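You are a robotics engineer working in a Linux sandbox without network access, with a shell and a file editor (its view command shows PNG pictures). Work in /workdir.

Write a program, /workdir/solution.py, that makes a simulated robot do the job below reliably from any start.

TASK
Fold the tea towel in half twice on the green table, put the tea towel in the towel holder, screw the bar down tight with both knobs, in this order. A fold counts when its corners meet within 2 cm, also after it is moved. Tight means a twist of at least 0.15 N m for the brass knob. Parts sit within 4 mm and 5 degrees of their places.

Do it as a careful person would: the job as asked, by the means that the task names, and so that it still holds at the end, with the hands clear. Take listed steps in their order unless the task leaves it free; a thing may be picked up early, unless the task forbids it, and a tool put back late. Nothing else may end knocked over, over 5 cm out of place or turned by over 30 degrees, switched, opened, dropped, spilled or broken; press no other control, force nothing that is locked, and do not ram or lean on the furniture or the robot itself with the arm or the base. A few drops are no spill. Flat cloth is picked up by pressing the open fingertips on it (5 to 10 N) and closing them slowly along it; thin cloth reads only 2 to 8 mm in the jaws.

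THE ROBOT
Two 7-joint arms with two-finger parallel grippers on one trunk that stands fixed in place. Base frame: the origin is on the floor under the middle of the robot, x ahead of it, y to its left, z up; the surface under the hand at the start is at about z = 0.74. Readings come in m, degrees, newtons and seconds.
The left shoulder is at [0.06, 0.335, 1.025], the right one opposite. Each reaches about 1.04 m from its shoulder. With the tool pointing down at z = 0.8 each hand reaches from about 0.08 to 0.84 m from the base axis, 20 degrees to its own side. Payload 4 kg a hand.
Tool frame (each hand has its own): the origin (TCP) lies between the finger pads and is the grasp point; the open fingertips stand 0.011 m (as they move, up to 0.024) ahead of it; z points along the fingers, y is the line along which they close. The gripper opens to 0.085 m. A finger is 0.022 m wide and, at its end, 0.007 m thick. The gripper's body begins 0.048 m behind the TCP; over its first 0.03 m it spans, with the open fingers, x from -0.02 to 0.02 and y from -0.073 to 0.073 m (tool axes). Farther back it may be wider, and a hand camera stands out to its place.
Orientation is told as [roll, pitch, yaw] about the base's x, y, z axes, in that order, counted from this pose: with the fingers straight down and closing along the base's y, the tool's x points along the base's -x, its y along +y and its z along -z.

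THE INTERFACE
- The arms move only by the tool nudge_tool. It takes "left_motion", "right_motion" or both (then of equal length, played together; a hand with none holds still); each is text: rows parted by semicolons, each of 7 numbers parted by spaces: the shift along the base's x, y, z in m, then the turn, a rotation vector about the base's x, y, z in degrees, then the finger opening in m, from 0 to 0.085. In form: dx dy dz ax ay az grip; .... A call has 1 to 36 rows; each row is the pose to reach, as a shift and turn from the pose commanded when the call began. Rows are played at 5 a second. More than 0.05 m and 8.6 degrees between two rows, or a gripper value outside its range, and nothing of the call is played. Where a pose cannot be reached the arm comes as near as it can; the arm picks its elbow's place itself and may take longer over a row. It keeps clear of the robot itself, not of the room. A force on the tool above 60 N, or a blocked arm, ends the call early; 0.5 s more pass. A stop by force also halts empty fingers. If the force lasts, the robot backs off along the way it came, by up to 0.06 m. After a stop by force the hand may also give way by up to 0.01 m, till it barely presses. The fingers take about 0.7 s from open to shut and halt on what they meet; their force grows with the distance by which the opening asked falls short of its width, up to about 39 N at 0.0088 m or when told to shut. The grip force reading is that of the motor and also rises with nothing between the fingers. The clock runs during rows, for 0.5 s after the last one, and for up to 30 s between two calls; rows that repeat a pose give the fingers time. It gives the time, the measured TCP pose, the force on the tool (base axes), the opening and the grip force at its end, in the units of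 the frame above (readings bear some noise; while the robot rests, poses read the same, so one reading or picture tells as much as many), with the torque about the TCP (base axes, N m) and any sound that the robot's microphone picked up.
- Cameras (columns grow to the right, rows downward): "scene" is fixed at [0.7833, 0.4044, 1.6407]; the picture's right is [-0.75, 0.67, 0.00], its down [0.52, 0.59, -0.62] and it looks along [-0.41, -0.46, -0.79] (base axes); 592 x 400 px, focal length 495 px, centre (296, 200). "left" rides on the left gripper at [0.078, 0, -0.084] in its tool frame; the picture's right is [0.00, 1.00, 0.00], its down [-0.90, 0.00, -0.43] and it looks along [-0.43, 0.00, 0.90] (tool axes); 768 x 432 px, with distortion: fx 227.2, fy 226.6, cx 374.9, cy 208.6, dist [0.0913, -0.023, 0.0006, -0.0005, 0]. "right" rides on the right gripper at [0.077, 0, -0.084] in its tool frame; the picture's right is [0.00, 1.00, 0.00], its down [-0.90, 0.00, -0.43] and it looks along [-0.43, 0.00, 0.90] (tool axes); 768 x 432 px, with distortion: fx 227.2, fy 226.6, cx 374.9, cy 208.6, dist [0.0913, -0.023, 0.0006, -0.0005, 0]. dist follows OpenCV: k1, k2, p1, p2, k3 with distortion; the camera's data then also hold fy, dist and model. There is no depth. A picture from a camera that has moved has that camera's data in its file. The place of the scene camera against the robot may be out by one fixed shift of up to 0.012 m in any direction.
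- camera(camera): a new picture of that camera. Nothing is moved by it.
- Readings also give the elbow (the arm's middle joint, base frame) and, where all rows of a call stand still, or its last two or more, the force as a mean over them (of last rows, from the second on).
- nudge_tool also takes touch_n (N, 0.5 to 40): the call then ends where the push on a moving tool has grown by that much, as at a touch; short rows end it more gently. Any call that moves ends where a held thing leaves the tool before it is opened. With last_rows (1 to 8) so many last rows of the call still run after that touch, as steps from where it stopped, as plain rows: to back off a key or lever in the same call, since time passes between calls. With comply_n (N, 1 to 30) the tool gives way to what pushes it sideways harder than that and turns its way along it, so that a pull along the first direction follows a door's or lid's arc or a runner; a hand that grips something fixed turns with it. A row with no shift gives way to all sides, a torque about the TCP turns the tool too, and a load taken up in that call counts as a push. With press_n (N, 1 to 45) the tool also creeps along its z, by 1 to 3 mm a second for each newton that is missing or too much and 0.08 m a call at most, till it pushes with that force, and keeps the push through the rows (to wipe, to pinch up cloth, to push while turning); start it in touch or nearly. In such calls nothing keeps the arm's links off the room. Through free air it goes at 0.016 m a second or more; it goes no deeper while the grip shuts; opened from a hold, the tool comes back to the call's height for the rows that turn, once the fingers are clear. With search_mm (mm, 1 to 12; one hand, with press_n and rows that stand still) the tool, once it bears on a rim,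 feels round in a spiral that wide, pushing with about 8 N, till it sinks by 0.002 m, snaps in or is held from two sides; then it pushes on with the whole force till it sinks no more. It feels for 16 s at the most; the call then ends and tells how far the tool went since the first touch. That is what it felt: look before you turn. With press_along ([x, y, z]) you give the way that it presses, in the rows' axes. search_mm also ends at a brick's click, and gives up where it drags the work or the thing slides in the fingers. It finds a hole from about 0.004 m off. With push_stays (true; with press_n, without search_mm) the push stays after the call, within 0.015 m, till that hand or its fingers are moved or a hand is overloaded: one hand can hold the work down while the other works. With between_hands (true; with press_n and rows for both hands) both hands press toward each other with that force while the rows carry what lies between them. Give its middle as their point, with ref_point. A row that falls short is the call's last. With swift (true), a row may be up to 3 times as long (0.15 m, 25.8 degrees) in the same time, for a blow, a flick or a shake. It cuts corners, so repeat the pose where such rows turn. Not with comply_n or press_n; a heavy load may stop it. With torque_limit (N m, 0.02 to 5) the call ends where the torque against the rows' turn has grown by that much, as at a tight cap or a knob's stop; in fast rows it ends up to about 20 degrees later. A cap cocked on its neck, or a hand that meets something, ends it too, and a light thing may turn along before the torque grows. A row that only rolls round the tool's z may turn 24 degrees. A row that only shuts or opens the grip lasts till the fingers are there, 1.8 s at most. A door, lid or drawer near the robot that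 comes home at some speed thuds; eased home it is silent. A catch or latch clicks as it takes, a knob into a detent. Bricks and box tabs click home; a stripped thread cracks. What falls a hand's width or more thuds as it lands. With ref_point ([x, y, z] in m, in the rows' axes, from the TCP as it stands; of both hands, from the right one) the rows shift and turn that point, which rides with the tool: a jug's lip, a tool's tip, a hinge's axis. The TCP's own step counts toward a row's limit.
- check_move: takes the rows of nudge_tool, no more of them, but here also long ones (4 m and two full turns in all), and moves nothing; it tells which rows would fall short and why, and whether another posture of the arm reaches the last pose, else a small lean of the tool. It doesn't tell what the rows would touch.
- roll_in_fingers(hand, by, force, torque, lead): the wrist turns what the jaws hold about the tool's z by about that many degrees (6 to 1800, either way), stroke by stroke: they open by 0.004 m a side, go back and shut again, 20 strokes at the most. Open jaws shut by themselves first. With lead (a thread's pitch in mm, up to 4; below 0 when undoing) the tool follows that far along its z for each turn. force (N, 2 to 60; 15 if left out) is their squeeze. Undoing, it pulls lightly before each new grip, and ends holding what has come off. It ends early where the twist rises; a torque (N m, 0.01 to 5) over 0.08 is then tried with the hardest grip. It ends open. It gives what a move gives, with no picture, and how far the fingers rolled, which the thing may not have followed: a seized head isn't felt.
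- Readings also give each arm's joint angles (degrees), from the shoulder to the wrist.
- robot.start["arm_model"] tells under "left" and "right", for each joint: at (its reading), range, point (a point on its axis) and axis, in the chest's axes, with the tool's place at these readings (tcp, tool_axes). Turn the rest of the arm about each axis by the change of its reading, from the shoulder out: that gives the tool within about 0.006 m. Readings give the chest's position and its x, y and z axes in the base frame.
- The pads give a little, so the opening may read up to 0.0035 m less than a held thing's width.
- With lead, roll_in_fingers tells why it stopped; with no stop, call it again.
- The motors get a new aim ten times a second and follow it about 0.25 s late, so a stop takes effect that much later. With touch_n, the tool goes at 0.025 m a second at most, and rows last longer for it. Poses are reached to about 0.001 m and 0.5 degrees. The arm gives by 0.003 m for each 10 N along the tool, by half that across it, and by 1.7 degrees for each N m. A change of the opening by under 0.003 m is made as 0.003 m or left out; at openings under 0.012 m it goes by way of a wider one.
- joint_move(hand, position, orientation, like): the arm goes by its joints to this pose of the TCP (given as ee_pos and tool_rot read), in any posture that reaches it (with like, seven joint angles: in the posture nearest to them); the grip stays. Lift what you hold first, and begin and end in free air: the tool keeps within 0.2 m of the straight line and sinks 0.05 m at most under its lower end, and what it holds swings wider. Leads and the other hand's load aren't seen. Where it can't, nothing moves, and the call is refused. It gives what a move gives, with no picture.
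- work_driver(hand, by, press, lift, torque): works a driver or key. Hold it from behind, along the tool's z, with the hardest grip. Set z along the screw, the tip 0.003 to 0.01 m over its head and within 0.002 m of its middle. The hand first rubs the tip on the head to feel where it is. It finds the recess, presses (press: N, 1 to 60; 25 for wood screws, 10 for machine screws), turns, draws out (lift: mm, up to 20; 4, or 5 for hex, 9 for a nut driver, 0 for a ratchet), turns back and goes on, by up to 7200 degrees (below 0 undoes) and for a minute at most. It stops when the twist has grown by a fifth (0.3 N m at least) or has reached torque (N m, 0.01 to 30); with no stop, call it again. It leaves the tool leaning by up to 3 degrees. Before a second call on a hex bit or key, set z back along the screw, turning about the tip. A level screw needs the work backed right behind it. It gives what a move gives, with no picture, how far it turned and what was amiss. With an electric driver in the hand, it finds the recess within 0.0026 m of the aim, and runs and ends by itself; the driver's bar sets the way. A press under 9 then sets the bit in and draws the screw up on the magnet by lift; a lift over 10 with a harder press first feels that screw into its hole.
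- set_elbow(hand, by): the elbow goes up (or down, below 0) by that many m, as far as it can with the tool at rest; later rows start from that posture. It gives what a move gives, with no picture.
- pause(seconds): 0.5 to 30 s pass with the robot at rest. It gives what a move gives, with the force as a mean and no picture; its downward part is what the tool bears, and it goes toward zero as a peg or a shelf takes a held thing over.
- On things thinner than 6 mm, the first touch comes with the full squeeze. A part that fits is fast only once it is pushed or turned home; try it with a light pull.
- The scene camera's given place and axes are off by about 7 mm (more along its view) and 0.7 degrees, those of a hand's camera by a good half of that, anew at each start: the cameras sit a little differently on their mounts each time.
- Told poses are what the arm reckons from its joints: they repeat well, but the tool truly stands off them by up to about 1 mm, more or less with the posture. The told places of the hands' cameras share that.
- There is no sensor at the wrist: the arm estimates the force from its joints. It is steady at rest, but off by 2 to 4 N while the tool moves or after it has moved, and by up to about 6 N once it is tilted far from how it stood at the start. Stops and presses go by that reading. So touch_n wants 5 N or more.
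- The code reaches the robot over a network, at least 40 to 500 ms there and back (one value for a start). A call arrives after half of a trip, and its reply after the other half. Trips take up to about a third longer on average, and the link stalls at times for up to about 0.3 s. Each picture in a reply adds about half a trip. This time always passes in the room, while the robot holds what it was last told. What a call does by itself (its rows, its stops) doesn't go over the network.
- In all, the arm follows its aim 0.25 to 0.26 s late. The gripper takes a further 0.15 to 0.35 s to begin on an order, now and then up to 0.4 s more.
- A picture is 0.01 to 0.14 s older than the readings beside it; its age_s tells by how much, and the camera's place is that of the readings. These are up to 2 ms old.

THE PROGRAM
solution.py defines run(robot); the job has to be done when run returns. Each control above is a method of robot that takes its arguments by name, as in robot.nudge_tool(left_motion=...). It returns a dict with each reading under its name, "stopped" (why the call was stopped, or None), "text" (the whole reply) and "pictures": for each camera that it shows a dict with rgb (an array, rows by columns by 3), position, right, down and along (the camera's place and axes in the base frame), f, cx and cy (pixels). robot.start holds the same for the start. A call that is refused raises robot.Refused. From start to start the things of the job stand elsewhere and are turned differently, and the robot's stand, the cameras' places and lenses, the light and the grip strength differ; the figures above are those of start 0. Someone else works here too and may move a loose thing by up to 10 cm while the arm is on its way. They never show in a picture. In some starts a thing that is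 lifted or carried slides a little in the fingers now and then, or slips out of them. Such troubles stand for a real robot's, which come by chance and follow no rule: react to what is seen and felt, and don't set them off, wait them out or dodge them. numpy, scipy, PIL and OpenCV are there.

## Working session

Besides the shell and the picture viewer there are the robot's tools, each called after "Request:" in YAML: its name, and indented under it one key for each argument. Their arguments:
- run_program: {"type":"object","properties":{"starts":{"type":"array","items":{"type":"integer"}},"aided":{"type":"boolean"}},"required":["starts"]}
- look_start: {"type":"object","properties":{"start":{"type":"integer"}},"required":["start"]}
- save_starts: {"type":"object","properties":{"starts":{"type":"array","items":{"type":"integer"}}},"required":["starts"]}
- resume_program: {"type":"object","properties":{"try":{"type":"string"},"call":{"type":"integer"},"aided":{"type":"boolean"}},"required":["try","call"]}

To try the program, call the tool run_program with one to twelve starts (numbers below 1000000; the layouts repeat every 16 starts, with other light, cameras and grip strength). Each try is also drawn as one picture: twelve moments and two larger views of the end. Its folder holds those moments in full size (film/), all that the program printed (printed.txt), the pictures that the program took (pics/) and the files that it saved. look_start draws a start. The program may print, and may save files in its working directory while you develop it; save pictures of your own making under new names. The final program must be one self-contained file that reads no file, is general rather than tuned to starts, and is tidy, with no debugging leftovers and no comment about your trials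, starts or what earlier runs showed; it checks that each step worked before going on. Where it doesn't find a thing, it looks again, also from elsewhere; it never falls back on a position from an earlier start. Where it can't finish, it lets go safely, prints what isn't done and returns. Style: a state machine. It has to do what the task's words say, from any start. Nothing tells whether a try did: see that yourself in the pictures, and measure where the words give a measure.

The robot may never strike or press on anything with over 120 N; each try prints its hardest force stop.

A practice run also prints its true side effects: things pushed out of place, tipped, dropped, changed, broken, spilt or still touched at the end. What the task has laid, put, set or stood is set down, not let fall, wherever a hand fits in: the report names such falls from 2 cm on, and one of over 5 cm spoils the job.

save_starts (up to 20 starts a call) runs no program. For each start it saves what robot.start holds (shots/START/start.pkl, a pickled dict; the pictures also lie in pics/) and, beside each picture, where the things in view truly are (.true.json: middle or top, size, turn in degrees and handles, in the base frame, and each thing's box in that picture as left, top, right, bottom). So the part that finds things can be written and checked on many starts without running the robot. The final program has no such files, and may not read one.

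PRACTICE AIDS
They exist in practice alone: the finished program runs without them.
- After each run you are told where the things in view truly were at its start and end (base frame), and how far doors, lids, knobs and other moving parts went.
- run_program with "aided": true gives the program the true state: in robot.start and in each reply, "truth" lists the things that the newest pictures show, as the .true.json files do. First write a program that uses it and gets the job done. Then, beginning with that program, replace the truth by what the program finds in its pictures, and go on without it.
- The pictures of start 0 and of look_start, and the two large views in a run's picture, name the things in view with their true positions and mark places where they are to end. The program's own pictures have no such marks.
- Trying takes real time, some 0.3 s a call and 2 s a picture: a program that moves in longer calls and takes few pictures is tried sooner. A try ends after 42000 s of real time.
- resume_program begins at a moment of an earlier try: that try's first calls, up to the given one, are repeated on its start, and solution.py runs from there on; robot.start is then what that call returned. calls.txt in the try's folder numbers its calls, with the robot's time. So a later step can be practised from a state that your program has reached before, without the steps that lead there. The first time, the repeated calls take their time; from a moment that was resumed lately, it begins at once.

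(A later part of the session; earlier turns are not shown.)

```bash
cd /workdir; cat src/f_job.py
```

```text
# ---------------------------------------------------------------- the job

ONE_LAYER = Pinch(thickness=0.002, force=8, most_lean=2.5, spare=0.008, least_gap=0.0012)
TWO_LAYERS = Pinch(thickness=0.0028, force=8, most_lean=7, spare=0.008, least_gap=0.0012)
FOUR_LAYERS = Pinch(thickness=0.005, force=10, most_lean=16, spare=0.012, least_gap=0.0012)
FIRST_DEPTH, FIRST_INSET, FIRST_SHIFT, FIRST_OVER = 0.039, 0.036, 0.004, 0.004
SECOND_DEPTH = {LEFT: 0.040, RIGHT: 0.046}
SECOND_INSET = {LEFT: 0.028, RIGHT: 0.022}
SECOND_OVER = 0.010
STOW_DEPTH, STOW_SHARE, STOW_YAW = 0.030, 0.44, -3.0
NEAT, FAIR, MEETING = 0.013, 0.016, 0.02        # between corners
GRASP_HEIGHT = 0.027        # of the TCP over what a bar or knob stands on
BAR_TOP = TABLE + END_WALL + BAR_HEIGHT
TIGHT = 0.25                # N m
WORK_CENTRE, WORK_HALF = np.array([0.6, -0.08, TABLE + 0.001]), (0.32, 0.48)
STEPS = ('fold the towel once', 'fold the towel twice', 'put the towel in the holder', 'lay the bar on',
         'tighten the first knob', 'tighten the second knob')


class Job:
    """The state machine. Each state looks, acts, checks, and returns the state that comes next."""
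    MOST_STATES, MOST_TROUBLES = 60, 12

    def __init__(self, robot):
        self.arms = Arms(robot)
        self.first_views = {hand: [self.arms.view(hand, robot.start['pictures'][hand])] for hand in HANDS}
        self.steps_done, self.flaws = 0, []
        self.flat = None            # the towel as it lay at first
        self.patches = {}           # the pattern at its corners
        self.towel = None           # the towel as last seen
        self.holder = None
        self.knobs_on = []          # the ends of the holder that bear a knob
        self.park = None            # how to put away what the right hand carries

    def run(self):
        after_trouble = {self.clear_way: self.check_towel, self.fold_once: self.check_towel,
                         self.fold_twice: self.check_towel, self.stow: self.check_towel}
        state, troubles = self.survey, 0
        for _ in range(self.MOST_STATES):
            try:
                state = state()
            except (Trouble, self.arms.robot.Refused) as trouble:
                print(f'{state.__name__}: {trouble}')
                self.let_go()
                state, troubles = after_trouble.get(state, state), troubles + 1
            if not state or troubles == self.MOST_TROUBLES:
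                break
        self.let_go()
        self.withdraw()
        undone = [*STEPS[self.steps_done:], *self.flaws]
        print('Not done: ' + '; '.join(undone) if undone else 'The job is done.')

    # ------------------------------------------------------------ states with the towel

    def survey(self):
        """Find the flat towel, calibrate the cameras on its checks and learn the pattern at its corners."""
        arms, views, self.first_views = self.arms, self.first_views, {hand: [] for hand in HANDS}

        def keep(new_views):
            for hand, view in zip(HANDS, new_views):
                views[hand].append(view)
            return Towel(Outline(new_views, WORK_CENTRE, WORK_HALF))

        arms.travel({hand: eye_pose(np.array([0.63, 0.04 + 0.13 * SIDE[hand], 0]), 0.19) for hand in HANDS})
        for hand in HANDS:
            views[hand] += arms.look(hand)
        towel = arms.seek('the towel', keep, self.overview())
        arms.travel({hand: eye_pose(towel.near[hand] + 0.03 * towel.forward + 0.03 * SIDE[hand] * towel.left, 0.11,
                                    SIDE[hand] * towel.left) for hand in HANDS})
        for hand in HANDS:
            views[hand] += arms.look(hand)
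            if not calibrate(views[hand]) and not calibrate(views[hand][1:]):
                raise Trouble(f'the views of the {hand} camera do not agree')
        views = views[LEFT][-3:] + views[RIGHT][-3:]
        self.flat = self.towel = towel = Towel(Outline(views, WORK_CENTRE, WORK_HALF))
        self.patches = {(end, hand): stripes(views, corners[hand], sign * towel.forward, -SIDE[hand] * towel.left,
                                             0.002, 0.002 + PATCH)
                        for end, corners, sign in (('near', towel.near, 1), ('far', towel.far, -1)) for hand in HANDS}
        return self.clear_way

    def check_towel(self):
        """See by its size how often the towel is folded, and whether its corners meet."""
        sizes = np.array([(1, 1), (0.5, 1), (0.5, 0.5)]) * (self.flat.length, self.flat.width)

        def find(views):
            towel = Towel(Outline(views, WORK_CENTRE, WORK_HALF))
            misfits = np.abs(sizes - (towel.length, towel.width)).max(axis=1)
            if misfits.min() > 0.05:
                raise Trouble('the towel lies in disorder')
            return towel, misfits.argmin()

        self.towel, self.steps_done = self.arms.seek('the towel', find, self.overview())
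        if self.steps_done == 1:
            for side in HANDS:
                self.neaten(side, self.patches['near', side], FAIR)
        if self.steps_done == 2:
            self.neaten(LEFT, self.patches['far', RIGHT], FAIR)
        return self.clear_way

    def clear_way(self):
        """Park a bar or a knob that lies on the towel or where the fingers and the cloth have to go."""
        towel, folds = self.towel, self.steps_done
        holder = self.find_holder() if folds == 2 else None

        def in_the_way(point):
            return towel.clearance(point) < (0.002, 0.025, 0.028)[folds] + KNOB_WIDTH / 2

        def in_the_lane(point):
            along, left = holder.local(point)
            return abs(along) < HOLDER_LENGTH / 2 and 0 < left < holder.local(towel.centre)[1]

        knobs = find_knobs(towel.outline.views, WORK_CENTRE, WORK_HALF)
        for knob in knobs:
            if in_the_way(knob) or (holder and in_the_lane(knob)):
                self.find_holder()
                self.take_knob(knob, [other for other in knobs if other is not knob])
                self.park()
                return self.check_towel
        plan = towel.outline.plan
        if any(in_the_way(point) for point in plan.place(np.argwhere(plan.foreign() & (plan.blue > -0.3))[::9])):
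            ends = self.find_bar()
            if (any(map(in_the_way, np.linspace(*ends, 30)))
                    and self.find_holder().local(ends.mean(axis=0))[1] > HOLDER_WIDTH / 2 + 0.05):
                self.take_bar(ends)
                self.park()
                return self.check_towel
        return (self.fold_once, self.fold_twice, self.stow)[folds]

    def fold_once(self):
        """Carry the near edge onto the far one."""
        arms, towel, depth = self.arms, self.towel, FIRST_DEPTH
        forward = towel.forward
        outward = {hand: SIDE[hand] * towel.left for hand in HANDS}
        rots = {hand: facing(outward[hand]) for hand in HANDS}
        arms.travel({hand: tip_pose(level(towel.near[hand] + 0.015 * forward - FIRST_INSET * outward[hand], TABLE + 0.05),
                                    rots[hand], gap=depth + ONE_LAYER.spare) for hand in HANDS})
        edges = {}
        for hand in HANDS:
            outline = Outline(arms.look(hand), level(towel.near[hand], TABLE + 0.001), (0.12, 0.12))
            corner = outline.corner(-forward, outward[hand])
            if distance(corner, towel.near[hand]) > 0.012:
                raise Trouble('the towel has moved')
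            edges[hand] = corner - FIRST_INSET * outward[hand]
        ONE_LAYER.take(arms, edges, dict.fromkeys(HANDS, depth), forward, rots)

        # The lift draws the towel toward the robot and away from the loose parts.
        height = towel.length / 2 - depth + 0.02
        rise = [-0.063 * t * t * forward + 0.03 * min(1, 1.5 * t) * towel.left + height * t * UP for t in shares(12)]
        below = self.lift_edge(dict.fromkeys(HANDS, rise), forward, outward, rots, towel.length / 2)
        ends = {hand: level(below[hand] - (depth - FIRST_OVER) * forward - FIRST_INSET * outward[hand]
                            + FIRST_SHIFT * towel.left, TABLE + 0.008) for hand in HANDS}
        arms.play({hand: lay_path(arms.tip(hand), ends[hand], forward, rots[hand], 17, 16) for hand in HANDS})
        arms.play({hand: slip_off_path(arms.tip(hand), forward, rots[hand], 17, 0.024, 0.04, 0.004) for hand in HANDS})
        return self.check_towel

    def fold_twice(self):
        """Carry the right edge onto the left one; the left hand takes its far end."""
        arms, towel = self.arms, self.towel
        toward = towel.left
        outward = {LEFT: towel.forward, RIGHT: -towel.forward}
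        rots = dict.fromkeys(HANDS, facing(towel.forward))
        corners = {LEFT: towel.far[RIGHT], RIGHT: towel.near[RIGHT]}
        hover = {hand: tip_pose(level(corners[hand] - SECOND_INSET[hand] * outward[hand] - 0.04 * towel.forward
                                      + 0.015 * toward, TABLE + 0.06), rots[hand], gap=WIDE) for hand in HANDS}
        arms.travel({LEFT: shifted(hover[LEFT], 0.2 * toward + 0.04 * UP), RIGHT: hover[RIGHT]})
        arms.move(hover)
        edges = {}
        for hand in HANDS:
            outline = Outline(arms.look(hand), level(corners[hand], TABLE + 0.002), (0.12, 0.12))
            corner = outline.corner(outward[hand], -toward)
            if distance(corner, corners[hand]) > 0.015:
                raise Trouble('the towel has moved')
            edges[hand] = outline.edge(corner - SECOND_INSET[hand] * outward[hand], -toward)[0]
        TWO_LAYERS.take(arms, edges, SECOND_DEPTH, toward, rots)

        rises = {hand: [(-0.045 * toward + (towel.width / 2 - SECOND_DEPTH[hand] + 0.012) * UP) * t for t in shares(9)]
                 for hand in HANDS}
        below = self.lift_edge(rises, toward, outward, rots, towel.width / 2)
        ends = {hand: level(below[hand] - (SECOND_DEPTH[hand] - SECOND_OVER) * toward
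                            - SECOND_INSET[hand] * outward[hand], TABLE + 0.011) for hand in HANDS}
        # The hands keep their distance, so that the edge is neither stretched nor slack.
        span = (arms.tip(LEFT) - arms.tip(RIGHT)) @ towel.forward
        ends[RIGHT] += ((ends[LEFT] - ends[RIGHT]) @ towel.forward - span) * towel.forward
        arms.play({hand: lay_path(arms.tip(hand), ends[hand], toward, rots[hand], 22, 12) for hand in HANDS})
        arms.play({hand: lift_off_path(arms.tip(hand), toward, rots[hand], 22) for hand in HANDS})
        return self.check_towel

    def stow(self):
        """Take the folded towel at its crease and draw it over the holder's side wall into the tray."""
        arms, towel, holder = self.arms, self.towel, self.holder
        crease = towel.near[RIGHT] + STOW_SHARE * (towel.far[RIGHT] - towel.near[RIGHT])
        in_tray = holder.local(crease)[1] < TRAY_WIDTH / 2
        base, rot = TABLE + TRAY_FLOOR * in_tray, facing(towel.forward)
        arms.travel({LEFT: eye_pose(level(crease) + 0.02 * AHEAD + 0.24 * LEFTWARD, 0.24),
                     RIGHT: tip_pose(level(crease - 0.04 * towel.forward, base + 0.065), rot, gap=WIDE)})
        outline = Outline(arms.look(RIGHT), level(crease, base + 0.003), (0.12, 0.12), in_tray)
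        edge = outline.edge(crease, -towel.left, -0.025, 0.025)[0]
        if distance(edge, crease) > 0.02:
            raise Trouble('the towel has moved')
        FOUR_LAYERS.take(arms, {RIGHT: edge}, {RIGHT: STOW_DEPTH}, towel.left, {RIGHT: rot}, base)

        start = arms.tip(RIGHT)
        along = holder.local(start)[0] - holder.local(towel.centre)[0]
        left, yaw = holder.local(start)[1] - 0.05 * (not in_tray), STOW_YAW

        def carry(left, height, tilt):
            forward = turn(UP, yaw) @ holder.forward
            return tip_pose(holder.at(along, left, TABLE + height), facing(forward), -left_of(forward), tilt)

        def trailing_edge(height):
            """Where the edge that trails behind the fingers lies on the holder's axes, and how far askew."""
            def find(views):
                outline = Outline(views, level(expected, TABLE + height), (0.2, 0.12))
                forward = outline.forward()
                return Part(*[outline.corner(end * forward, left_of(forward)) for end in (-1, 1)])

            expected = holder.at(0, holder.local(arms.tip(RIGHT))[1] + towel.width - STOW_DEPTH)
            found = arms.seek('the edge of the towel', find,
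                              {LEFT: eye_pose(expected + 0.05 * AHEAD + 0.07 * LEFTWARD, 0.24)})
            return holder.local(found.centre), heading(found.forward) - heading(holder.forward)

        lifted = holder.at(along, left, start[2] + 0.055)
        arms.follow({RIGHT: [tip_pose(start + (lifted - start) * t, rot, -towel.left, 16 + 14 * t) for t in shares(8)]})
        arms.move({RIGHT: carry(min(left, TRAY_WIDTH / 2), 0.06, 30)}, step=0.015)
        middle, askew = trailing_edge(0.012)
        yaw = np.clip(yaw - askew, -15, 15)
        along += np.clip(-middle[0] - 0.002 * askew, -0.02, 0.02)
        now = holder.local(arms.tip(RIGHT))[1]
        left = min(now, max(-0.065, now + 0.078 - middle[1]) + 0.03)
        arms.move({RIGHT: carry(max(left, min(0.035, now)), 0.055, 30)}, step=0.012)
        arms.move({RIGHT: carry(left, 0.035, 25)}, step=0.01)
        middle, askew = trailing_edge(0.018)
        yaw = np.clip(yaw - askew, -15, 15)
        arms.play({RIGHT: [carry(max(-0.085, left + min(0, 0.078 - middle[1] - 0.0019 * abs(askew))), 0.026, 25)]}, step=0.008)
        forward = turn(UP, yaw) @ holder.forward
        arms.play({RIGHT: slip_off_path(arms.tip(RIGHT), -left_of(forward), facing(forward), 25, 0.02, 0.006, 0.008)})
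        return self.check_stowed

    def check_stowed(self):
        """See that the towel lies inside the holder's walls, and stroke back what the move has shifted."""
        arms, holder = self.arms, self.find_holder()

        def find(views):
            return Towel(Outline(views, holder.at(z=TABLE + TRAY_FLOOR + 0.002), (0.22, 0.24), in_tray=True))

        self.towel = arms.seek('the towel', find, {RIGHT: eye_pose(holder.at(0.07), 0.19, holder.forward)})
        if np.max(np.abs([holder.local(corner) for corner in self.towel.corners])
                  - (TRAY_LENGTH / 2, TRAY_WIDTH / 2)) > 0.01:
            return self.stow
        self.steps_done = 3
        if self.neaten(LEFT, self.patches['far', RIGHT], NEAT) > MEETING:
            self.flaws.append('keep the corners of the towel together')
        return self.lay_bar

    # ------------------------------------------------------------ states with the bar and the knobs

    def lay_bar(self):
        """Put the bar over both studs."""
        arms = self.arms
        holder = self.find_holder()
        bias = self.take_bar(self.find_bar())
        top, seat = TABLE + STUD_TOP + GRASP_HEIGHT, TABLE + END_WALL + GRASP_HEIGHT
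        arms.travel({RIGHT: (holder.at(z=top + 0.018), facing(holder.forward), 0.0)})
        held = self.bar_in_hand(bias)
        # The hand goes where the bar, as it sits in the fingers, is level over the studs.
< truncated lines 268-305 >
...1]
        if not arms.holds(RIGHT):
            try:
                knob = self.find_holder().at(end * STUD_SPAN / 2, 0, BAR_TOP + GRASP_HEIGHT + 0.002)
            except Trouble:
                self.knobs_on.pop()
                return self.set_knob
            self.hold_down(-end)
            arms.travel({RIGHT: (knob + 0.025 * UP, facing(AHEAD), 0.04)})
            arms.lower({RIGHT: (knob, facing(AHEAD), 0.04)})
        for _ in range(6):
            told = arms.screw(RIGHT, TIGHT)
            if 'twist at the wrist rose' in told or 'nothing' in told:
                break
        knob = arms.pos(RIGHT)
        self.release()
        if 'twist at the wrist rose' not in told or self.feel_top(knob) > BAR_TOP + KNOB_HEIGHT + 0.003:
            raise Trouble('the knob is not down tight')
        arms.rise(HANDS)
        self.steps_done = 4 + len(self.knobs_on)
        return self.set_knob if len(self.knobs_on) < 2 else None

    # ------------------------------------------------------------ looking

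    @staticmethod
    def overview():
        """Poses from which the two cameras together see the whole work area."""
        return {LEFT: eye_pose(np.array([0.58, 0.26, 0]), 0.21, LEFTWARD),
                RIGHT: eye_pose(np.array([0.58, -0.14, 0]), 0.21, -LEFTWARD)}

    @staticmethod
    def aside():
        """Where the left hand waits while the right one works."""
        return eye_pose(np.array([0.56, 0.24, 0]), 0.2)

    def make_room(self):
        if self.arms.pos(LEFT)[1] < 0.2:
            self.arms.travel({LEFT: self.aside()})

    def find_holder(self):
        self.make_room()
        rough = self.arms.seek('the holder', lambda views: find_holder(views, WORK_CENTRE, WORK_HALF),
                               {RIGHT: eye_pose(np.array([0.53, -0.32, 0]), 0.22, -LEFTWARD)})
        holder = Part(*[self.find_end(end, rough) for end in (-1, 1)])
        if abs(holder.span - STUD_SPAN) > 0.005:
            raise Trouble('the studs do not show where they should')
        self.holder = holder
        return holder

    def find_end(self, end, holder):
        """The stud at one end of the holder, or the knob on it, seen from straight above."""
        def find(views):
            if end in self.knobs_on:
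                return next(iter(find_knobs(views[:1], near, (0.045, 0.045), BAR_TOP)), None)
            return find_stud(views[0], near, BAR_TOP if self.steps_done > 3 else TABLE + END_WALL)

        near = holder.at(end * STUD_SPAN / 2)
        for _ in range(3):
            near = self.arms.seek('a stud', find, {RIGHT: eye_pose(near, 0.115, -LEFTWARD)})
            if distance(near, self.arms.pos(RIGHT) - 0.078 * LEFTWARD) < 0.009:
                break
        return near

    def find_bar(self):
        """The two holes in the top of the bar."""
        self.make_room()
        ends = np.array(self.arms.seek('the bar', lambda views: find_bar(views, WORK_CENTRE, WORK_HALF),
                                       {RIGHT: eye_pose(np.array([0.57, -0.22, 0]), 0.19, -LEFTWARD)}))
        if ends[:, 2].max() < TABLE + BAR_HEIGHT + 0.007:
            ends[:, 2] = TABLE + BAR_HEIGHT
        return ends

    def bar_is_on(self, holder):
        """Whether the bar lies along the line from stud to stud."""
        def find(views):
            plan = Map(views, holder.at(z=BAR_TOP), (STUD_SPAN / 2 - 0.03, 0.006), holder.forward)
            return plan.whites().mean() < 0.03 and (plan.red > 0.2).mean() > 0.8 if plan.seen.mean() > 0.9 else None

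        return self.arms.seek('the bar', find, {RIGHT: eye_pose(holder.centre, 0.17, -LEFTWARD)})

    def bar_in_hand(self, bias):
        """How far the held bar has slid along itself, sunk, and risen at its far end."""
        arms = self.arms
        forward, middle = arms.rot(RIGHT)[:, 0], arms.pos(RIGHT) - (GRASP_HEIGHT - BAR_HEIGHT) * UP

        def find(views):
            eye, spots = views[0].place, holes_near(views[0], middle + np.outer((-0.5, 0.5), STUD_SPAN * forward))
            return None if spots is None else [eye + ray * ((middle - eye) @ left_of(forward)) / (ray @ left_of(forward))
                                               for ray in spots - bias - eye]

        near, far = arms.seek('the holes of the bar', find, {LEFT: self.watch_pose(middle)})
        slide, drop = ((near + far) / 2 - middle) @ forward, middle[2] - (near[2] + far[2]) / 2
        rise = np.degrees(np.arcsin((far[2] - near[2]) / np.linalg.norm(far - near)))
        return {'slide': slide * (abs(slide) > 0.0012), 'drop': drop * (abs(drop) > 0.003), 'rise': rise * (abs(rise) > 0.8)}

    @staticmethod
    def watch_pose(middle):
        """From here the left camera sees both ends of a bar whose middle the right hand is over."""
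        return middle + 0.18 * LEFTWARD + 0.11 * UP, lean(facing(-LEFTWARD), LEFTWARD, 30), WIDE

    def find_loose_knobs(self):
        """A knob that is not on a stud, and any other such."""
        def find(views):
            eye = views[0].place
            fitted = [self.holder.at(end * STUD_SPAN / 2, 0, BAR_TOP + KNOB_HEIGHT / 2) for end in self.knobs_on]
            fitted = [eye + (knob - eye) * (eye[2] - TABLE - KNOB_HEIGHT / 2) / (eye[2] - knob[2]) for knob in fitted]
            knobs = [knob for knob in find_knobs(views[:1], WORK_CENTRE, WORK_HALF)
                     if all(distance(knob, other) > 0.015 for other in fitted)]
            return (knobs[0], knobs[1:]) if knobs else None

        self.make_room()
        return self.arms.seek('a knob', find, {RIGHT: eye_pose(np.array([0.69, -0.28, 0]), 0.22, -LEFTWARD)})

    # ------------------------------------------------------------ steps with the towel

    def lift_edge(self, rises, toward, outward, rots, span):
        """Lift a pinched edge and bring it over the table again; returns the corners that it is to meet."""
        arms, paths = self.arms, {}
        for hand, rise in rises.items():
            start = level(arms.tip(hand), TABLE)
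            paths[hand] = [tip_pose(start + shift, rots[hand])
                           for shift in rise + [rise[-1] + 0.07 * t * toward for t in shares(4)]]
        try:
            arms.follow(paths)
            if not all(arms.holds(hand) for hand in HANDS):
                raise Trouble('the cloth slipped from the fingers')
            return {hand: Outline(arms.look(hand), level(arms.tip(hand) + 0.85 * span * toward + 0.02 * outward[hand],
                                                         TABLE + 0.001), (0.14, 0.14)).corner(toward, outward[hand])
                    for hand in HANDS}
        except Trouble:
            arms.play({hand: [tip_pose(level(arms.tip(hand), TABLE + 0.006) - 0.9 * (arms.tip(hand)[2] - TABLE) * toward,
                                       rots[hand])] for hand in HANDS}, step=0.02)
            raise

    def neaten(self, side, patch, limit):
        """Stroke the top layer until its far corner on one side lies on the outer one; returns how far off it is."""
        arms, towel = self.arms, self.towel
        forward, outward, corner = towel.forward, SIDE[side] * towel.left, towel.far[side]
        in_tray, rot = self.steps_done > 2, facing(forward)
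        hand = LEFT if corner[1] > 0.1 else RIGHT
        if hand == RIGHT:
            self.make_room()

        def measure(views):
            outer = Outline(views, corner - 0.04 * (forward + outward) + 0.002 * UP, (0.13, 0.13), in_tray).corner(forward, outward)
            return outer, top_corner(views, patch, outer + 0.003 * UP, -forward, -outward)

        for strokes_left in (2, 1, 0):
            outer, top = arms.seek('the corners', measure, {hand: eye_pose(corner - 0.012 * (forward + outward), 0.12, forward)})
            apart = distance(top, outer)
            if apart < limit or not strokes_left:
                break
            start = level(top - 0.035 * forward - 0.03 * outward, corner[2] + 0.004)
            stroke = level(outer - top) * min(0.04, apart - 0.004) / apart
            arms.travel({hand: tip_pose(start + 0.03 * UP, rot)})
            arms.move({hand: tip_pose(start, rot)}, step=0.012)
            arms.press([hand], 3, rows=5)
            pose = arms.pose(hand)
            arms.play({hand: [shifted(pose, stroke * t) for t in shares(8)]
                       + [shifted(pose, stroke + z * UP) for z in (0.005, 0.015, 0.035)]})
        print(f'After step {self.steps_done} the {side} corners are {1000 * apart:.0f} mm apart.')
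        return apart

    # ------------------------------------------------------------ steps with the bar and the knobs

    def grasp(self, pose, width, park):
        """Go down around a thing, shut on it and lift it."""
        arms = self.arms
        if arms.lower({RIGHT: pose}) and arms.pos(RIGHT)[2] > pose[0][2] + 0.004:
            raise Trouble('the fingers met something on the way down')
        arms.jaws(RIGHT, width + 0.007, width - 0.002, 0, 0)
        if abs(arms.gap(RIGHT) - width) > 0.0035:
            arms.jaws(RIGHT, *[pose[2]] * 3)
            raise Trouble('the fingers did not close on the part')
        self.park = park
        arms.rise([RIGHT])

    def release(self):
        self.park = None
        self.arms.jaws(RIGHT, 0.034, 0.036, 0.036)
        self.arms.rise([RIGHT], TABLE + 0.115)

    def set_down(self, point, rot):
        arms = self.arms
        arms.rise([RIGHT])
        arms.travel({RIGHT: (level(point, TABLE + GRASP_HEIGHT + 0.025), rot, 0.0)})
        arms.lower({RIGHT: (level(point, TABLE + GRASP_HEIGHT - 0.004), rot, 0.0)})
        self.release()

    def take_bar(self, ends):
        """Take the bar at its middle; returns how differently the left camera places it."""
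        arms, bar = self.arms, Part(*ends)
        rot = lean(facing(bar.forward), bar.forward, np.degrees(np.arcsin((ends[0, 2] - ends[1, 2]) / STUD_SPAN)))
        pose = bar.centre - (GRASP_HEIGHT - BAR_HEIGHT) * rot[:, 2], rot, 0.038
        arms.travel({RIGHT: shifted(pose, 0.03 * UP)})
        arms.travel({LEFT: self.watch_pose(bar.centre)})
        again = holes_near(arms.look(LEFT)[0], ends)
        if again is None or max(map(distance, again, ends)) > 0.008:
            raise Trouble('the bar has moved')
        self.grasp(pose, BAR_WIDTH, self.park_bar)
        return again.mean(axis=0) - bar.centre

    def park_bar(self):
        self.make_room()
        self.set_down(self.holder.at(0, HOLDER_WIDTH / 2 + 0.036), facing(self.holder.forward))

    def take_knob(self, knob, others):
        arms, holder = self.arms, self.holder
        base = TABLE + (TRAY_FLOOR + 0.006) * np.all(np.abs(holder.local(knob)) < (TRAY_LENGTH / 2, TRAY_WIDTH / 2))

        def find(views):
            return min(find_knobs(views[:1], knob, (0.13, 0.13), base), key=lambda k: distance(k, knob), default=None)

        def room(direction):
            """How free the two fingers are, with a little liking for the plain way round."""
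            def fingers(out):
                return [knob + side * out * left_of(direction) + along * direction
                        for side in (-1, 1) for along in (-0.01, 0.01)]

            gaps = [distance(finger, other) - KNOB_WIDTH / 2 for finger in fingers(0.025) for other in others]
            gaps += [abs((np.abs(holder.local(finger)) - (STUD_SPAN / 2, HOLDER_WIDTH / 2)).max()) - 0.007
                     for finger in fingers(0.023) + fingers(0.036)]
            return min(*gaps, 0.016) - 0.00005 * abs(heading(direction))

        knob = arms.seek('the knob', find, {RIGHT: eye_pose(knob, 0.115)})
        direction = max((turn(UP, angle) @ AHEAD for angle in range(-90, 76, 15)), key=room)
        pose = level(knob, base + GRASP_HEIGHT), facing(direction), 0.04
        tilt, back = lean_needed(RIGHT, pose), overreach(RIGHT, pose)[1]
        if tilt > 1.3:
            pose = pose[0], lean(facing(-back), back, tilt + 4), 0.04
        arms.travel({RIGHT: shifted(pose, 0.024 * UP)})
        again = find(arms.look(RIGHT))
        if again is None or distance(again, knob) > 0.005:
            raise Trouble('the knob has moved')
        self.grasp(pose, KNOB_WIDTH, lambda: self.park_knob(pose[1]))
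        if tilt > 1.3:
            raise Trouble('the knob stood too far away to be taken upright')

    def park_knob(self, rot):
        """Put the knob on a free place beyond the holder's far end, with the hand turned as it took it."""
        arms = self.arms
        places = [self.holder.at(HOLDER_LENGTH / 2 + 0.06, left) for left in (0.0, 0.07, -0.06)]
        self.make_room()
        arms.travel({RIGHT: drawn_in(RIGHT, eye_pose(places[2], 0.16, -LEFTWARD))})
        taken = find_knobs(arms.look(RIGHT), places[0], (0.1, 0.15))
        self.set_down(max(places, key=lambda place: min([distance(place, knob) for knob in taken] + [0.06])), rot)

    def hold_down(self, end):
        """Press on an end wall of the holder with the left hand, and keep pressing."""
        arms = self.arms
        spot = self.holder.at(end * STUD_SPAN / 2, HOLDER_WIDTH / 2 - 0.025, TABLE + END_WALL)
        upright = tip_pose(spot, facing(self.holder.forward))
        pose = tip_pose(spot, upright[1], overreach(LEFT, upright)[1], max(20, lean_needed(LEFT, upright) + 6))
        arms.travel({LEFT: shifted(pose, 0.015 * UP)})
        if not arms.lower({LEFT: shifted(pose, -0.004 * UP)}, force=6):
            raise Trouble('the left hand missed the holder')
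        arms.press([LEFT], 12, press_along=[0, 0, -1], push_stays=True)

    def feel_top(self, point):
        """The height at which the shut fingers touch what lies under a point."""
        arms, rot = self.arms, self.arms.rot(RIGHT)
        arms.jaws(RIGHT, 0, 0)
        arms.move({RIGHT: tip_pose(level(point, BAR_TOP + KNOB_HEIGHT + 0.01), rot)})
        arms.lower({RIGHT: tip_pose(level(point, BAR_TOP + KNOB_HEIGHT - 0.005), rot)}, force=6)
        return arms.tip(RIGHT)[2]

    # ------------------------------------------------------------ ending

    def let_go(self):
        """Set down whatever the hands hold, open them and lift them clear."""
        arms = self.arms
        for hand in HANDS:
            try:
                if hand == RIGHT and self.park and arms.holds(hand):
                    self.park()
                if arms.holds(hand):
                    arms.lower({hand: shifted(arms.pose(hand), UP * (TABLE + 0.004 - arms.tip(hand)[2]))})
                    arms.jaws(hand, *[arms.gap(hand) + 0.014] * 4)
                arms.rise([hand], TABLE + 0.12)
            except (Trouble, arms.robot.Refused) as trouble:
                print(f'letting go: {trouble}')
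        self.park = None

    def withdraw(self):
        try:
            self.arms.travel({LEFT: self.aside()})
            self.arms.travel({RIGHT: eye_pose(np.array([0.56, -0.24, 0]), 0.22)})
        except (Trouble, self.arms.robot.Refused) as trouble:
            print(f'withdrawing: {trouble}')


def run(robot):
    Job(robot).run()
```

```bash
cd /workdir; sed -n 262,310p src/f_job.py; cat src/a_head.py src/d_arms.py
```

```text
        holder = self.find_holder()
        bias = self.take_bar(self.find_bar())
        top, seat = TABLE + STUD_TOP + GRASP_HEIGHT, TABLE + END_WALL + GRASP_HEIGHT
        arms.travel({RIGHT: (holder.at(z=top + 0.018), facing(holder.forward), 0.0)})
        held = self.bar_in_hand(bias)
        # The hand goes where the bar, as it sits in the fingers, is level over the studs.
        rot = turn(holder.left, held['rise']) @ facing(holder.forward)
        top, seat = top + held['drop'], seat + held['drop']
        arms.move({RIGHT: (holder.at(-held['slide'], 0, top + 0.006), rot, 0.0)})
        arms.lower({RIGHT: (level(arms.pos(RIGHT), seat - 0.008), rot, 0.0)})
        if arms.pos(RIGHT)[2] > seat + 0.004:
            arms.press([RIGHT], 8, search_mm=5)
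            arms.lower({RIGHT: (level(arms.pos(RIGHT), seat - 0.008), arms.rot(RIGHT), 0.0)}, force=10)
        if not arms.holds(RIGHT) or arms.pos(RIGHT)[2] > seat + 0.01:
            raise Trouble('the bar did not go over the studs')
        self.release()
        self.steps_done = 4
        return self.set_knob

    def set_knob(self):
        """Set a knob on the next free stud."""
        arms, end = self.arms, 1 if self.knobs_on else -1
        if not self.bar_is_on(self.find_holder()) and not self.knobs_on:
            self.steps_done = 3
            return self.lay_bar
        self.take_knob(*self.find_loose_knobs())
        arms.travel({RIGHT: eye_pose(self.holder.at(end * STUD_SPAN / 2), 0.115, -LEFTWARD)})
        self.hold_down(-end)
        stud = self.find_end(end, self.holder)
        top = TABLE + STUD_TOP + GRASP_HEIGHT
        above = level(stud, top + 0.006), facing(-LEFTWARD), 0.0
        arms.follow({RIGHT: [shifted(above, 0.012 * UP), above, above]}, step=0.03)
        arms.lower({RIGHT: shifted(above, -0.02 * UP)}, force=5)
        if arms.pos(RIGHT)[2] > top - 0.003:
            arms.press([RIGHT], 8, search_mm=6)
        if not arms.holds(RIGHT) or arms.pos(RIGHT)[2] > top - 0.002:
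            raise Trouble('the knob did not go onto the stud')
        self.park = None
        self.knobs_on.append(end)
        return self.tighten_knob

    def tighten_knob(self):
        """Screw the last knob down while the left hand keeps the holder from turning."""
        arms, end = self.arms, self.knobs_on[-1]
        if not arms.holds(RIGHT):
            try:
                knob = self.find_holder().at(end * STUD_SPAN / 2, 0, BAR_TOP + GRASP_HEIGHT + 0.002)
            except Trouble:
                self.knobs_on.pop()
"""Fold the tea towel twice, put it in the holder and screw the bar down with both knobs."""
from itertools import combinations

import cv2
import numpy as np
from scipy import ndimage
from scipy.optimize import least_squares
from scipy.spatial import cKDTree
from scipy.spatial.transform import Rotation
from scipy.stats import theilslopes

LEFT, RIGHT = 'left', 'right'
HANDS = (LEFT, RIGHT)
SIDE = {LEFT: 1, RIGHT: -1}
AHEAD, LEFTWARD, UP = np.eye(3)
TOOL_DOWN = np.diag([-1.0, 1.0, -1.0])
WIDE = 0.085                # full opening of the jaws
TIP = 0.024                 # the shut fingertips stand this far ahead of the TCP
SHOULDER = {hand: np.array([0.06, 0.335 * SIDE[hand], 1.025]) for hand in HANDS}
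ARM, HAND = 0.725, 0.31     # from the shoulder to the wrist short of full stretch, and from there to the TCP
TABLE = 0.74

# The make of the parts, in m; heights count from the table.
HOLDER_LENGTH, HOLDER_WIDTH = 0.298, 0.218
TRAY_LENGTH, TRAY_WIDTH = 0.270, 0.206
TRAY_FLOOR, END_WALL, STUD_TOP = 0.008, 0.038, 0.065
STUD_SPAN = 0.284
BAR_LENGTH, BAR_WIDTH, BAR_HEIGHT = 0.306, 0.022, 0.016
KNOB_WIDTH, KNOB_HEIGHT = 0.024, 0.018
THREAD_LEAD_MM = 1.0


class Trouble(Exception):
    """A step did not go as meant; the job looks again and goes on from what it sees."""


# ---------------------------------------------------------------- geometry

def unit(vector):
    return np.asarray(vector, float) / np.linalg.norm(vector)


def level(point, z=0.0):
    """The point with its height replaced."""
    return np.array([point[0], point[1], z], float)


def distance(a, b):
    """Distance seen from above."""
    return float(np.hypot(a[0] - b[0], a[1] - b[1]))


def left_of(direction):
    return np.cross(UP, direction)


def heading(direction):
    return float(np.degrees(np.arctan2(direction[1], direction[0])))


def turn(axis, degrees):
    return Rotation.from_rotvec(unit(axis) * degrees, degrees=True).as_matrix()


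def facing(direction):
    """Fingers down, closing across this direction, with the camera on that side."""
    return turn(UP, 180 + heading(direction)) @ TOOL_DOWN


def lean(rot, toward, degrees):
    """The orientation with the wrist leaning toward a level direction."""
    return turn(left_of(toward), degrees) @ rot


def reach(gap):
    """How far the fingertips stand ahead of the TCP at this opening."""
    return 0.0571 * np.sqrt(1 - ((gap / 2 - 0.0049) / 0.0571) ** 2) - 0.0329


def shares(count):
    """Equal steps from just after 0 up to 1."""
    return np.arange(1, count + 1) / count


def disc(radius):
    size = 2 * int(round(radius)) + 1
    return cv2.getStructuringElement(cv2.MORPH_ELLIPSE, (size, size))


def morph(mask, operation, radius):
    return cv2.morphologyEx(mask.astype(np.uint8), operation, disc(radius)) > 0


# ---------------------------------------------------------------- the arms
# A pose is (place of the TCP, orientation, opening); a path is a list of poses.

def tip_pose(tip, rot, toward=AHEAD, tilt=0.0, gap=0.0):
    """The pose that has the shut fingertips at a point and the wrist leaning one way."""
    rot = lean(rot, toward, tilt)
    return tip - TIP * rot[:, 2], rot, gap


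def eye_pose(point, height, direction=AHEAD):
    """The pose that has the camera straight over a point and the TCP at a height over the table."""
    return level(point - 0.078 * direction, TABLE + height), facing(direction), WIDE


def shifted(pose, shift, gap=None):
    return pose[0] + shift, pose[1], pose[2] if gap is None else gap


def overreach(hand, pose):
    """How far the wrist would be beyond its easy reach, and the level direction back to the shoulder."""
    arm = pose[0] - HAND * pose[1][:, 2] - SHOULDER[hand]
    return max(0.0, np.hypot(*arm[:2]) - np.sqrt(ARM ** 2 - arm[2] ** 2)), -unit(level(arm))


def drawn_in(hand, pose):
    """The pose, shifted toward the shoulder until it is in easy reach."""
    beyond, back = overreach(hand, pose)
    return shifted(pose, beyond * back)


def lean_needed(hand, pose):
    """The lean toward the shoulder, in degrees, that brings the pose into easy reach."""
    return float(np.degrees(np.arcsin(min(0.6, overreach(hand, pose)[0] / HAND))))


def turn_between(first, second):
    return Rotation.from_matrix(second @ first.T).as_rotvec(degrees=True)


class Arms:
    """Moves the hands and takes pictures with them."""
    CLEAR_HEIGHT = TABLE + 0.11

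    def __init__(self, robot):
        self.robot, self.state = robot, robot.start
        self.asked = {hand: min(WIDE, self.gap(hand)) for hand in HANDS}
        self.lenses = {hand: Lens() for hand in HANDS}

    def pos(self, hand):
        return np.array(self.state[hand + '_ee_pos'], float)

    def rot(self, hand):
        return Rotation.from_euler('xyz', self.state[hand + '_tool_rot'], degrees=True).as_matrix() @ TOOL_DOWN

    def gap(self, hand):
        return float(self.state[hand + '_finger_gap'])

    def tip(self, hand):
        return self.pos(hand) + TIP * self.rot(hand)[:, 2]

    def pose(self, hand):
        return self.pos(hand), self.rot(hand), self.asked[hand]

    def holds(self, hand):
        return self.asked[hand] == 0 and self.gap(hand) > 0.0012

    def play(self, paths, step=0.045, angle=8.0, **options):
        """Play paths together, in rows no longer than the step and angle; returns why they were stopped, if so."""
        rows = {hand: [self.pose(hand)] for hand in paths}
        for index in range(max(map(len, paths.values()))):
            legs = {hand: (rows[hand][-1], path[min(index, len(path) - 1)]) for hand, path in paths.items()}
            count = max(max(np.linalg.norm(b[0] - a[0]) / step, np.linalg.norm(turn_between(a[1], b[1])) / angle, 1)
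                        for a, b in legs.values())
            for hand, (a, b) in legs.items():
                rows[hand] += [(a[0] + t * (b[0] - a[0]),
                                Rotation.from_rotvec(t * turn_between(a[1], b[1]), degrees=True).as_matrix() @ a[1],
                                a[2] + t * (b[2] - a[2])) for t in shares(int(np.ceil(count)))]
        for first in range(1, max(map(len, rows.values())), 36):
            motions = {hand + '_motion': self.as_text(hand, rows[hand][first:first + 36]) for hand in paths}
            self.state = self.robot.nudge_tool(**motions, **options)
            self.asked.update({hand: rows[hand][first:first + 36][-1][2] for hand in paths})
            if self.state['stopped']:
                return self.state['stopped']
        return None

    def as_text(self, hand, rows):
        pos, rot = self.pos(hand), self.rot(hand)
        return '; '.join(' '.join(f'{value:.5f}' for value in (*(p - pos), *turn_between(rot, r), np.clip(g, 0, WIDE)))
                         for p, r, g in rows)

    def follow(self, paths, **options):
        """Play paths that must reach their ends."""
        stopped = self.play(paths, **options)
        if stopped:
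            raise Trouble(stopped)
        for hand, path in paths.items():
            if np.linalg.norm(self.pos(hand) - path[-1][0]) > 0.012:
                raise Trouble(f'the {hand} hand fell short of its aim')

    def move(self, poses, **options):
        self.follow({hand: [pose] for hand, pose in poses.items()}, **options)

    def rise(self, hands, height=CLEAR_HEIGHT):
        low = {hand: [drawn_in(hand, shifted(self.pose(hand), UP * (height - self.pos(hand)[2])))]
               for hand in hands if self.pos(hand)[2] < height - 0.006}
        if low:
            self.follow(low, step=0.03)

    def roll(self, hand, direction):
        """Roll a hand about its fingers to face a direction, by way of the joints so that the elbow stays up."""
        pos, now = self.pos(hand), self.rot(hand)
        by = (heading(direction) - heading(now[:, 0]) + 180) % 360 - 180
        if abs(by) > 30:
            bearing = heading(pos - SHOULDER[hand])
            posture = [-SIDE[hand] * bearing, 35, 0, 80, 0, 65, -SIDE[hand] * (heading(direction) - bearing)]
            angles = Rotation.from_matrix(turn(now[:, 2], -by) @ now @ TOOL_DOWN).as_euler('xyz', degrees=True)
            self.state = self.robot.joint_move(hand=hand, position=pos.tolist(), orientation=angles.tolist(), like=posture)

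    def travel(self, poses):
        """Go to these poses over the top of everything on the table; a hand that holds a thing keeps it."""
        self.rise([hand for hand, pose in poses.items() if distance(self.pos(hand), pose[0]) > 0.04])
        sideways = self.pos(LEFT)[1] - self.pos(RIGHT)[1]
        if len(poses) == 2 and distance(self.pos(LEFT), self.pos(RIGHT)) < 0.22 and sideways < 0.18:
            self.move({hand: shifted(self.pose(hand), SIDE[hand] * (0.2 - sideways) / 2 * LEFTWARD) for hand in HANDS})
        paths = {}
        for hand, pose in poses.items():
            self.roll(hand, pose[1][:, 0])
            pose = shifted(pose, 0, 0.0) if self.holds(hand) else pose
            above = min(self.CLEAR_HEIGHT, self.pos(hand)[2]) - pose[0][2]
            paths[hand] = [drawn_in(hand, shifted(pose, UP * above)), pose] if above > 0.005 else [pose]
        self.follow(paths)

    def lower(self, poses, force=7):
        """Go gently to these poses; returns whether a hand met something on the way."""
        stopped = self.play({hand: [pose] for hand, pose in poses.items()}, step=0.005, touch_n=force)
        if stopped and 'left the tool' in stopped:
            raise Trouble(stopped)
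        return bool(stopped)

    def press(self, hands, force, rows=7, **options):
        return self.play({hand: [self.pose(hand)] * rows for hand in hands}, press_n=force, **options)

    def jaws(self, hand, *gaps):
        return self.play({hand: [shifted(self.pose(hand), 0, gap) for gap in gaps]})

    def screw(self, hand, torque):
        """Turn what is between the jaws until it takes this torque or the strokes run out; returns what is told."""
        self.state = self.robot.roll_in_fingers(hand=hand, by=1800, force=15, torque=torque, lead=THREAD_LEAD_MM)
        self.asked[hand] = self.gap(hand)
        return self.state['text']

    def view(self, hand, picture):
        hulls = [hull for h in HANDS for hull in hand_hulls(self.pos(h), self.rot(h), self.gap(h))]
        return View(picture, self.lenses[hand], hulls)

    def look(self, *hands):
        """Pictures from these hands, once the arms have come to rest."""
        self.state = self.robot.pause(seconds=0.5)
        return [self.view(hand, self.robot.camera(camera=hand)['pictures'][hand]) for hand in hands]

    def seek(self, what, find, poses):
        """Look from these poses, then from around them, until `find` makes something of the views."""
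        views, why = [], f'{what} cannot be found'
        for shift in (0, 0, 0), (-0.08, 0, 0.02), (0, 0.06, 0.04), (0.05, -0.05, 0.03), (0, 0, 0.07):
            try:
                self.travel({hand: drawn_in(hand, shifted(pose, np.array(shift))) for hand, pose in poses.items()})
                views = self.look(*poses) + views
                found = find(views)
                if found is not None:
                    return found
            except Trouble as trouble:
                why = str(trouble)
        raise Trouble(why)
```

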